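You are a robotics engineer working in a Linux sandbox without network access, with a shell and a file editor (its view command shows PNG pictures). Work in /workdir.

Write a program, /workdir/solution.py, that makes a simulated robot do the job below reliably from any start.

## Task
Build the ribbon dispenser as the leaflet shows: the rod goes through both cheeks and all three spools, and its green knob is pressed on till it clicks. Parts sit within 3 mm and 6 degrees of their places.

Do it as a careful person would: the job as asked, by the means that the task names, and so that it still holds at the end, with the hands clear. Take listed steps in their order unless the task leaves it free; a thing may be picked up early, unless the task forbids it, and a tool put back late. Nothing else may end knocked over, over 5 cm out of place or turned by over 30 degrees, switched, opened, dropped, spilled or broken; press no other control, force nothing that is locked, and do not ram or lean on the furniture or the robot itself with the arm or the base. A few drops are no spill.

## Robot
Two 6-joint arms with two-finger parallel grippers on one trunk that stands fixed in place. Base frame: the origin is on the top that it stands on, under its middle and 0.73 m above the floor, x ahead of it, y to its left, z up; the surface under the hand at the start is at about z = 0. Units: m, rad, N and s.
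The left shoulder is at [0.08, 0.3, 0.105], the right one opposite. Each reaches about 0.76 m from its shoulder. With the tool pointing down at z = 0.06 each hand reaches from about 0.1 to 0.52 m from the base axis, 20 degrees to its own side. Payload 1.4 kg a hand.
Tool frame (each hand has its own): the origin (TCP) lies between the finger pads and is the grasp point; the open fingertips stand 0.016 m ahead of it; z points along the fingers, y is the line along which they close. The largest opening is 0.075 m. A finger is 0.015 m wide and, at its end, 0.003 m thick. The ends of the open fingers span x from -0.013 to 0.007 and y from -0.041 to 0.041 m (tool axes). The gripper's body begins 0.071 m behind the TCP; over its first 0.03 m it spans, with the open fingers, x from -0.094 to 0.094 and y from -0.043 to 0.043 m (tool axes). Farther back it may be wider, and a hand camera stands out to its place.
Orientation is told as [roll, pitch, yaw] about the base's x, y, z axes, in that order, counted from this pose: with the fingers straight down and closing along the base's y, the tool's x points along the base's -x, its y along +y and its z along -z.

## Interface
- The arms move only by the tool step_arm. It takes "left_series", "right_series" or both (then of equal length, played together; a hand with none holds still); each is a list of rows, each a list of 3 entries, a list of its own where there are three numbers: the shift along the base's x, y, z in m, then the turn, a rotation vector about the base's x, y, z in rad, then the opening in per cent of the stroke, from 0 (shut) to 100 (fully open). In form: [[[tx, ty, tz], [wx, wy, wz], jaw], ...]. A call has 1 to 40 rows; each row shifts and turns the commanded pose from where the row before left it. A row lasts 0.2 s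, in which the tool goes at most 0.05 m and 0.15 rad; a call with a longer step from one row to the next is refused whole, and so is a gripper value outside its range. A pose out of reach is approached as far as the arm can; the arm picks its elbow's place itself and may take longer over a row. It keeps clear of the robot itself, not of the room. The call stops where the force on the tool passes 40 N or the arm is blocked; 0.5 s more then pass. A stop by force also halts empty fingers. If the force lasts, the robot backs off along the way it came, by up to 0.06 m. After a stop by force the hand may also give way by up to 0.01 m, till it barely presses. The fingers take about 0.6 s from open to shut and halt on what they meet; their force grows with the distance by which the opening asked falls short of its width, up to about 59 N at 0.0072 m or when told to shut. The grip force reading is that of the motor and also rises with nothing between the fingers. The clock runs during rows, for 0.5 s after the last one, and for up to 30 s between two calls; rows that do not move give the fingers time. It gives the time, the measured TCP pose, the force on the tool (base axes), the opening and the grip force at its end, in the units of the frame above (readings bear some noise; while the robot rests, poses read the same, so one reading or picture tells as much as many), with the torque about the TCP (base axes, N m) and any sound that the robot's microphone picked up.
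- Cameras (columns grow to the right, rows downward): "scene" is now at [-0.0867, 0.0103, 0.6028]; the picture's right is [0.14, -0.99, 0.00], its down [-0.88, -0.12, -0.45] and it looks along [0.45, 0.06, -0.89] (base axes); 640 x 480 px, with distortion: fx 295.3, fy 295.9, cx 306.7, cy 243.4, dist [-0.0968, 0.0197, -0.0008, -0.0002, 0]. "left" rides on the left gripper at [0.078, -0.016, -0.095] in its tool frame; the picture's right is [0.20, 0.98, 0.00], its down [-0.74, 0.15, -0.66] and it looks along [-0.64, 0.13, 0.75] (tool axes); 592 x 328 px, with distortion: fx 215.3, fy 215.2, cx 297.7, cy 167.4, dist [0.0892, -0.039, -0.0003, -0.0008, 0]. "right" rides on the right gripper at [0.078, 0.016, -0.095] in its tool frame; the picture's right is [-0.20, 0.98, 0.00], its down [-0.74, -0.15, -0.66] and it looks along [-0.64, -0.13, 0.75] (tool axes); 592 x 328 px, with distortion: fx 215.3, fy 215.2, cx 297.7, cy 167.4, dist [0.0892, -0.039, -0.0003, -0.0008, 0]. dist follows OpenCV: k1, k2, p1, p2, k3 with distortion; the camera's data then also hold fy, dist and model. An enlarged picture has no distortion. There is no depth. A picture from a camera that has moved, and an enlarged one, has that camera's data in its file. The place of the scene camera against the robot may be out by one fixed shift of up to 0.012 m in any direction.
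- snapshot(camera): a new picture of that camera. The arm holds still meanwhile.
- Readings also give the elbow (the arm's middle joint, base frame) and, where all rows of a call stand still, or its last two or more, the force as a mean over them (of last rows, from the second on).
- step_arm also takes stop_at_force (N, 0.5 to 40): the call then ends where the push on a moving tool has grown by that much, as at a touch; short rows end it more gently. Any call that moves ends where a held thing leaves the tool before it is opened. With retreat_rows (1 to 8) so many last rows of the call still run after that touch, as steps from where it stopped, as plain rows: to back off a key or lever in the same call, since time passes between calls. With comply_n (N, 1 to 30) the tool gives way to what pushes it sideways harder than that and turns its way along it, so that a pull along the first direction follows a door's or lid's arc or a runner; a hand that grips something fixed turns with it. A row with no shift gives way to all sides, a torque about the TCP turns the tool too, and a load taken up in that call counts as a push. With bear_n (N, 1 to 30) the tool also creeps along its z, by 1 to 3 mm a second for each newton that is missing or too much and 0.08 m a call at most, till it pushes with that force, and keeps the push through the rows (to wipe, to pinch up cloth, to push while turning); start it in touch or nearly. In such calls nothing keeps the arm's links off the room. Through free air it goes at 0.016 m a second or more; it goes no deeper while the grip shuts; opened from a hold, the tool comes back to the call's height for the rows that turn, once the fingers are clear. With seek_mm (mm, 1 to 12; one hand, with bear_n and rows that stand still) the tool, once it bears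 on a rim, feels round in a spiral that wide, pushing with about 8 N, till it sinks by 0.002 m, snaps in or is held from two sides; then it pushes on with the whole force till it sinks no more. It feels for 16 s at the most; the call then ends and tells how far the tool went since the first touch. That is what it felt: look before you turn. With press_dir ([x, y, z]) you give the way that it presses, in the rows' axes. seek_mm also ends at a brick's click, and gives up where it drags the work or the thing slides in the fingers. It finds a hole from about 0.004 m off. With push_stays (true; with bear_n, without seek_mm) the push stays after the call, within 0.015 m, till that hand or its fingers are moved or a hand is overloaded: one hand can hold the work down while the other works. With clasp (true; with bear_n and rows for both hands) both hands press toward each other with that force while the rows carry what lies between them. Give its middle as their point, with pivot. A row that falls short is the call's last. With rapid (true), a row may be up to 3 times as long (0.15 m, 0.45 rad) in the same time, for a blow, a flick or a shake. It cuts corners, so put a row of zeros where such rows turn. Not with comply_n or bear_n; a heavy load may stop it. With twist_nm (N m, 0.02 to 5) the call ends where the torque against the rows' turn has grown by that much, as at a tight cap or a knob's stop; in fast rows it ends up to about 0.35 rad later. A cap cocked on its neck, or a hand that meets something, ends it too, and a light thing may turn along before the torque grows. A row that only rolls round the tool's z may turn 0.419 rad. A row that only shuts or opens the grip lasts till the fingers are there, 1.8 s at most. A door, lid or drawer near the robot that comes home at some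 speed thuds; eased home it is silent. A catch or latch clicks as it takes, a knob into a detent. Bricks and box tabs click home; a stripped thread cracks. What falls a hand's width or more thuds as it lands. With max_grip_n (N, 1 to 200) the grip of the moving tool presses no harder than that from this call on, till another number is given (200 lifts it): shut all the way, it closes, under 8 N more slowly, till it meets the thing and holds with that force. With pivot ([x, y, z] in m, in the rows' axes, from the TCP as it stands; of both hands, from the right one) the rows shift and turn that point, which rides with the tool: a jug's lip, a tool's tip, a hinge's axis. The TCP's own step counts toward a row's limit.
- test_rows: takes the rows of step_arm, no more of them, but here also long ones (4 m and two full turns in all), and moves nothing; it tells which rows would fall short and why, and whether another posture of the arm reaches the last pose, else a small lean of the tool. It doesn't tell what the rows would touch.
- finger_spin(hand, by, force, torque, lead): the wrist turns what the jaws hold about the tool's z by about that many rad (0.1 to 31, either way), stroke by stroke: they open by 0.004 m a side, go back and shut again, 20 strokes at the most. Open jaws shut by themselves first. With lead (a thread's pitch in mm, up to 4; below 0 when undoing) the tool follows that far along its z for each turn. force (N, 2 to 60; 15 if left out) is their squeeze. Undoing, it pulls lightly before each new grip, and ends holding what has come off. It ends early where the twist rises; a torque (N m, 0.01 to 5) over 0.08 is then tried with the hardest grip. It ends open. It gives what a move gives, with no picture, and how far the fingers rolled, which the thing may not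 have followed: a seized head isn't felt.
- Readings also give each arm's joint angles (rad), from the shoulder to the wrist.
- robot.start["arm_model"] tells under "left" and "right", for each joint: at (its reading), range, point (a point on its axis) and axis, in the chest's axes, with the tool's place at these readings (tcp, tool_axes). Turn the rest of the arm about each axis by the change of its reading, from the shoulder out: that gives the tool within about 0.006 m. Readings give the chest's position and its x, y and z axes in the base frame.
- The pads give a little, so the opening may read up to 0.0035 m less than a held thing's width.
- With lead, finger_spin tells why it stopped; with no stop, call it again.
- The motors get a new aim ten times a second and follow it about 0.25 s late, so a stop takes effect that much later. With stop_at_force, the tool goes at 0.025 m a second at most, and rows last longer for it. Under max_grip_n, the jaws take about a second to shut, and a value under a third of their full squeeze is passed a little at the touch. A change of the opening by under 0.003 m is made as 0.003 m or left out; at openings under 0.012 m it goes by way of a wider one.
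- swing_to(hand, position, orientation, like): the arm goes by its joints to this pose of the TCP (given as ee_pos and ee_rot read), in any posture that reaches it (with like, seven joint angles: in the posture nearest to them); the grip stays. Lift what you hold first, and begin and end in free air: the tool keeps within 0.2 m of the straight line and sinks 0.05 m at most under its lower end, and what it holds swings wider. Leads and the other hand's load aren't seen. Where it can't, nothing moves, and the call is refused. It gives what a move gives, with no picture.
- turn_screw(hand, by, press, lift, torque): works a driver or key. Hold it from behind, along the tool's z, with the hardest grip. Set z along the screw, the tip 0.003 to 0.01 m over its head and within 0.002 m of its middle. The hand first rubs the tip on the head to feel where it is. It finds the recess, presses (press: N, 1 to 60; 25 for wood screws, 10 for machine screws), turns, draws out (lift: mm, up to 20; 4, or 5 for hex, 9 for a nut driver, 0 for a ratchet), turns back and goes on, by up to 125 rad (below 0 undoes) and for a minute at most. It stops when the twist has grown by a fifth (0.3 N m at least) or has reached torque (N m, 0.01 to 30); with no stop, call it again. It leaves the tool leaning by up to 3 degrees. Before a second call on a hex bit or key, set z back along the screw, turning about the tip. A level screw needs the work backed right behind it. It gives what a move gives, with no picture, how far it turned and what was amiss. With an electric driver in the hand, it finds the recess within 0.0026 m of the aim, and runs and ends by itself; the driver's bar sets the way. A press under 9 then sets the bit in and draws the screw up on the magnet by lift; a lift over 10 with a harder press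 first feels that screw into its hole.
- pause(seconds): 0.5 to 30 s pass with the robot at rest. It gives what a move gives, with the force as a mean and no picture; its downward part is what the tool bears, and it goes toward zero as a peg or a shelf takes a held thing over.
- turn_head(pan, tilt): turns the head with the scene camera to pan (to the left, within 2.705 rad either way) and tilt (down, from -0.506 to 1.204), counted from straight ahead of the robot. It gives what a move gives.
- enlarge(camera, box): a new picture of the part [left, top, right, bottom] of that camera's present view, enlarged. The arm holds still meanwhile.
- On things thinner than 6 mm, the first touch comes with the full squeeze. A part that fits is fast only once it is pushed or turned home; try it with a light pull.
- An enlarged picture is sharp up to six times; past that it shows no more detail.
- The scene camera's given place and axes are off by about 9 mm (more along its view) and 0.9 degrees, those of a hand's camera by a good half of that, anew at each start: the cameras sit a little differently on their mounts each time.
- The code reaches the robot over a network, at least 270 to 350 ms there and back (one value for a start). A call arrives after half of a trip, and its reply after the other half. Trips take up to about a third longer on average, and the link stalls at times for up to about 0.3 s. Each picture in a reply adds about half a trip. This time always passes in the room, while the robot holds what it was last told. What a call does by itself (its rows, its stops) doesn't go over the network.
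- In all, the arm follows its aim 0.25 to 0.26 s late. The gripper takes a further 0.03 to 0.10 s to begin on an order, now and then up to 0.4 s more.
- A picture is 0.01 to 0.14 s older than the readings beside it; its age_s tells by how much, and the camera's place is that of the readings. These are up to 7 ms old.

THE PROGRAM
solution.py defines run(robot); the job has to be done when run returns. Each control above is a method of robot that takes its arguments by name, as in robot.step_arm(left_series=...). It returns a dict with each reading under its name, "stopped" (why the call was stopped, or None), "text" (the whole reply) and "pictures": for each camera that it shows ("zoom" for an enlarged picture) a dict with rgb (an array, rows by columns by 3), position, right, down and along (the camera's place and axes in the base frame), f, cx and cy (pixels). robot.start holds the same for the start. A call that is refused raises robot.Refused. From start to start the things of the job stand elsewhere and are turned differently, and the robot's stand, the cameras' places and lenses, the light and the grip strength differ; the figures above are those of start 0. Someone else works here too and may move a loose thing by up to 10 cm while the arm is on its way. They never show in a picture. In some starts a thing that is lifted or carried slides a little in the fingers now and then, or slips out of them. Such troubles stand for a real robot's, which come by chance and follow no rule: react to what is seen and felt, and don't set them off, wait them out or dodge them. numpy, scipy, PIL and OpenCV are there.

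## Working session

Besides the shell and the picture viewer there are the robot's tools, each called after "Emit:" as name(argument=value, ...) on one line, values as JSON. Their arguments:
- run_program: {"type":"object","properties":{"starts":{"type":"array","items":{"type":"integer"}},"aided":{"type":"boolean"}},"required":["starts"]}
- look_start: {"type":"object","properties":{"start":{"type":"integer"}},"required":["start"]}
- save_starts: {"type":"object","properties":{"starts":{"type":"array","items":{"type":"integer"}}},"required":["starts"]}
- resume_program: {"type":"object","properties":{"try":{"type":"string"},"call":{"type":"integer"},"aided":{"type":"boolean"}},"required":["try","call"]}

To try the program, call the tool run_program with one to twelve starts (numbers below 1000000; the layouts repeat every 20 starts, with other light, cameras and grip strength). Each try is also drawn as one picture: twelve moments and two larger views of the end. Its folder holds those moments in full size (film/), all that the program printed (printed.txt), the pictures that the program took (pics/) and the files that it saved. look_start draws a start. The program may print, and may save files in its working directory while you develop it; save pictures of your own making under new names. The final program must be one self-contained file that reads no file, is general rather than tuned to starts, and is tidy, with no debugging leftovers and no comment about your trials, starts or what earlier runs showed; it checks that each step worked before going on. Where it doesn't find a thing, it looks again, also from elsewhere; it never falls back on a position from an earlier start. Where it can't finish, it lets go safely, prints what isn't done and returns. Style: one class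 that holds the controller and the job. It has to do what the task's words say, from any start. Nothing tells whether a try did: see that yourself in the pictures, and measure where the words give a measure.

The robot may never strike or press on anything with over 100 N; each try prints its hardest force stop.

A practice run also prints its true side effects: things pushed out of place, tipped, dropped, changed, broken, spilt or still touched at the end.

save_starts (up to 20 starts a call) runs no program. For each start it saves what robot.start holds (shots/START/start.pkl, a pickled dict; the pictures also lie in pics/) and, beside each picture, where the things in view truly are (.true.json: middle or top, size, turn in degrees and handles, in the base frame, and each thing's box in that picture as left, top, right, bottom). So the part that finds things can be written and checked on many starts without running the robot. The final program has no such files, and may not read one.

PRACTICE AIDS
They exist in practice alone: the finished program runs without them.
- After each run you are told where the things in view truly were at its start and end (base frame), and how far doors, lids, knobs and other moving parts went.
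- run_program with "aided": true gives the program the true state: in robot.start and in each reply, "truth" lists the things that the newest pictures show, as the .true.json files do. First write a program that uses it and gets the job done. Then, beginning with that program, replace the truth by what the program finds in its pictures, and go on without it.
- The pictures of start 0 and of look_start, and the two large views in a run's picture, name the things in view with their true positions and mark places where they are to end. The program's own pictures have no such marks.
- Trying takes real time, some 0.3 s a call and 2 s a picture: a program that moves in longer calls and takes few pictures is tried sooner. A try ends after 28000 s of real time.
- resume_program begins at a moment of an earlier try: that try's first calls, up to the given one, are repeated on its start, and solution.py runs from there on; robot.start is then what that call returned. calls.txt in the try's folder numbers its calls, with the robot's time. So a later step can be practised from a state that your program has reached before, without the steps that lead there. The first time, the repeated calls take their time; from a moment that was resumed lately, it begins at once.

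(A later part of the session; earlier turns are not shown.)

View /workdir/dev/ends_062_063.png

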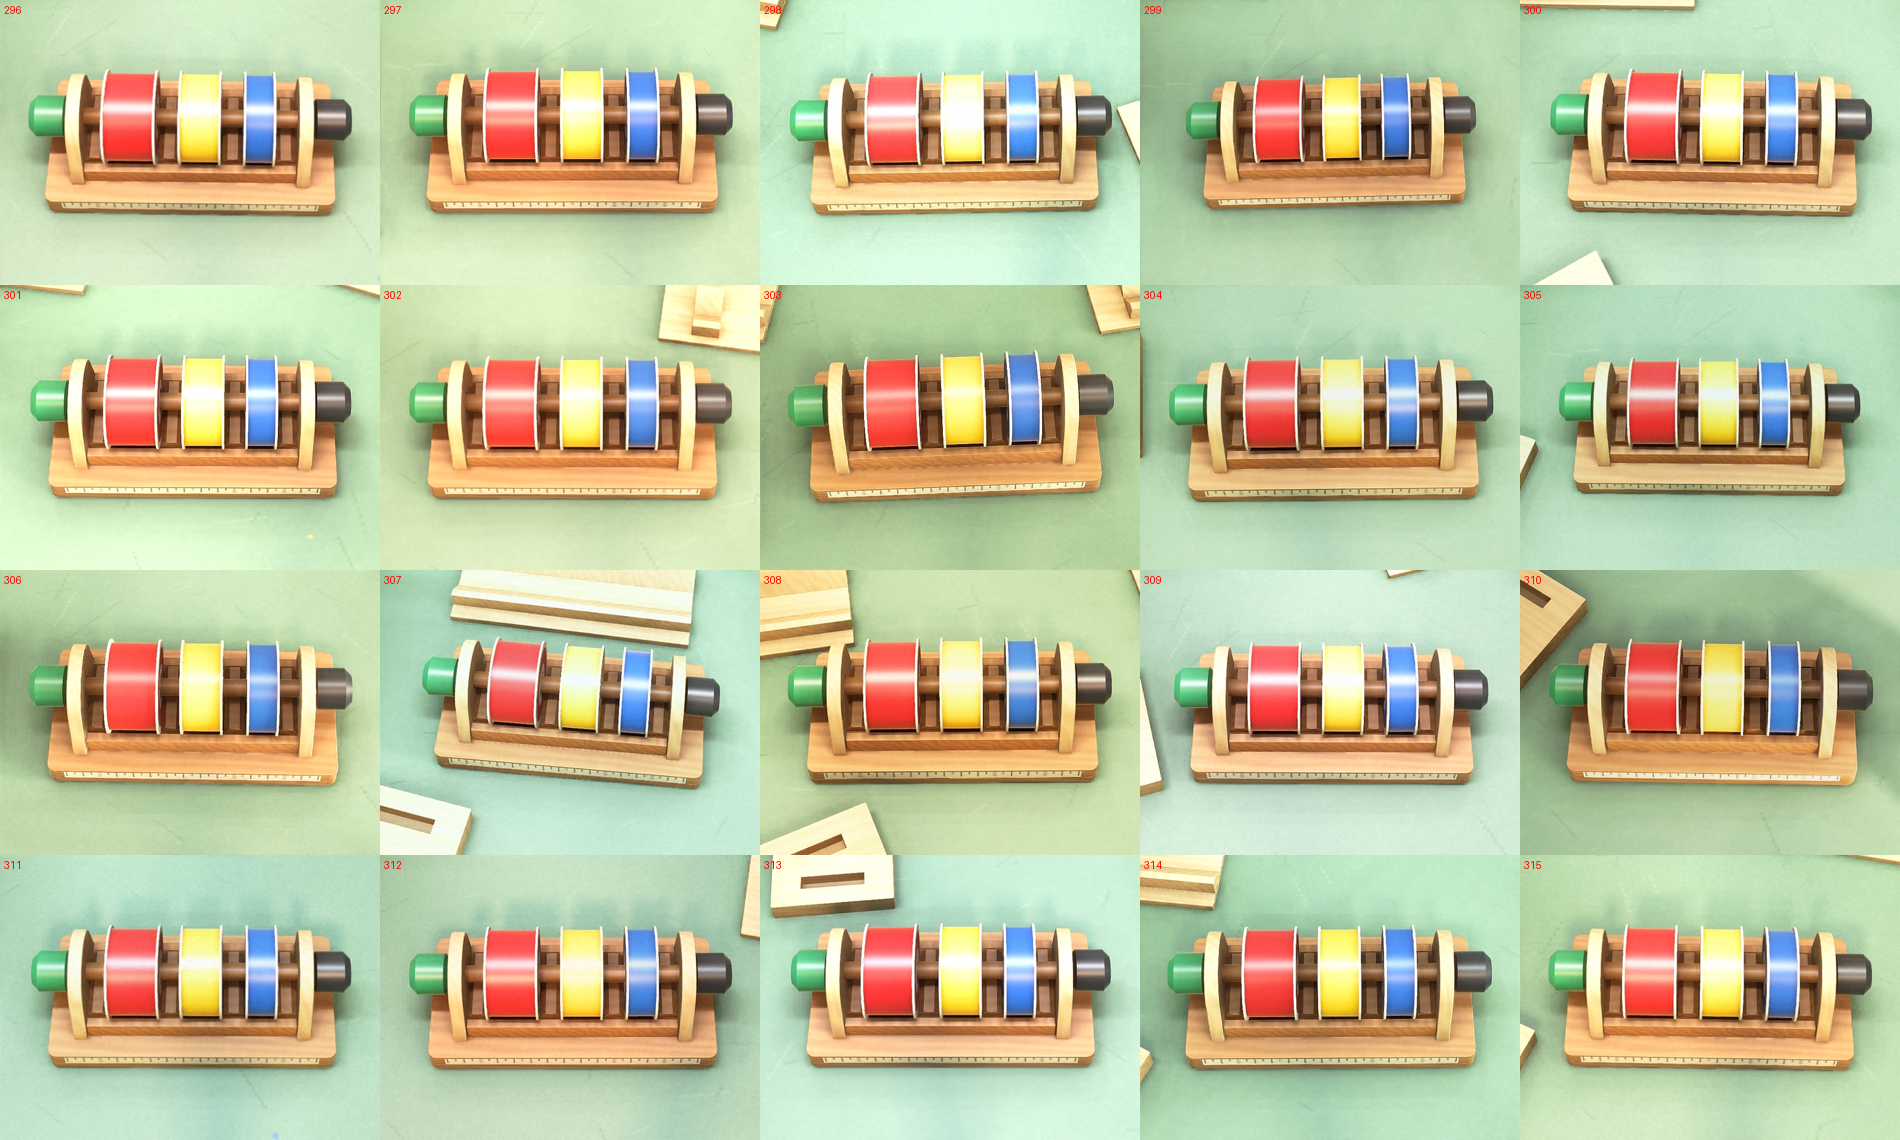

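```bash
cd /workdir && python3 - <<'E'
import numpy as np
D={296:[222,18,-90,223,52,222,12,222,-22,222,-48,223,84,222,12,223,100],
297:[224,23,-91,225,57,224,17,224,-17,224,-43,225,89,225,17,225,105],
298:[220,26,-89,220,60,220,20,221,-14,221,-40,220,92,220,21,219,109],
299:[223,25,-89,222,59,223,19,224,-15,224,-41,222,91,223,20,222,108],
300:[219,20,-91,219,54,219,15,218,-19,218,-46,220,86,219,15,220,103],
301:[221,18,-91,222,52,221,11,221,-22,221,-48,222,84,222,13,223,101],
302:[213,19,-90,212,53,213,13,213,-21,214,-47,212,85,213,14,212,102],
303:[223,17,-88,222,51,223,11,225,-23,226,-49,221,83,224,12,220,100],
304:[221,18,-90,221,52,221,12,221,-22,221,-48,220,83,221,12,221,100],
305:[220,7,-90,220,41,219,1,219,-33,220,-59,220,73,220,1,220,89],
306:[221,17,-90,221,51,221,12,220,-23,221,-49,221,83,221,12,221,100],
307:[241,15,-96,245,49,241,9,237,-25,235,-51,248,81,241,10,250,98],
308:[257,14,-90,257,48,257,8,257,-26,257,-52,257,80,257,9,258,97],
309:[229,-3,-90,229,32,229,-8,229,-43,229,-69,229,63,229,-8,229,80],
310:[211,11,-90,211,45,211,5,211,-30,210,-55,212,77,211,6,212,94],
311:[217,18,-90,217,52,217,13,217,-22,218,-47,217,84,218,13,218,101],
312:[220,20,-90,220,55,220,15,221,-20,220,-46,220,86,220,15,220,103],
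313:[200,23,-90,200,58,200,17,200,-17,201,-43,200,89,201,17,200,105],
314:[222,10,-91,222,44,222,4,221,-30,221,-56,223,76,222,4,223,92],
315:[220,0,-90,220,35,220,-6,220,-40,220,-66,220,66,220,-5,220,83]}
goal=np.array([-34,6,40,66,-66,5.5,-82.5]); w=[];k=[]
for s,v in D.items():
    a=np.radians(v[2]);u=np.array([np.cos(a),np.sin(a)]);p=np.array(v[3:]).reshape(-1,2)
    w.append(np.linalg.norm(p-v[:2]-goal[:,None]*u,axis=1).max());k.append(np.linalg.norm(p[6]-p[5]))
print('worst offset %.1f mm; knob to rod %.1f..%.1f mm'%(max(w),min(k),max(k)))
E
cmp solution.py runs/063_start315/solution.py && cmp solution.py runs/062_start296/solution.py && echo "solution.py is the tested file"; grep -H -i 'setback\|not \|putting' runs/06[23]_*/printed.txt
```

```text
worst offset 1.4 mm; knob to rod 88.0..88.5 mm
solution.py is the tested file
runs/062_start299/printed.txt:Setback: the base has left the hand.
runs/062_start299/printed.txt:Setback: the cheek 1 has left the hand.
runs/062_start300/printed.txt:Setback: the base has left the hand.
runs/062_start303/printed.txt:Setback: the cheek 2 does not go into its place.
runs/063_start311/printed.txt:Setback: the base has left the hand.
runs/063_start314/printed.txt:Setback: the base is not where it was.
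```

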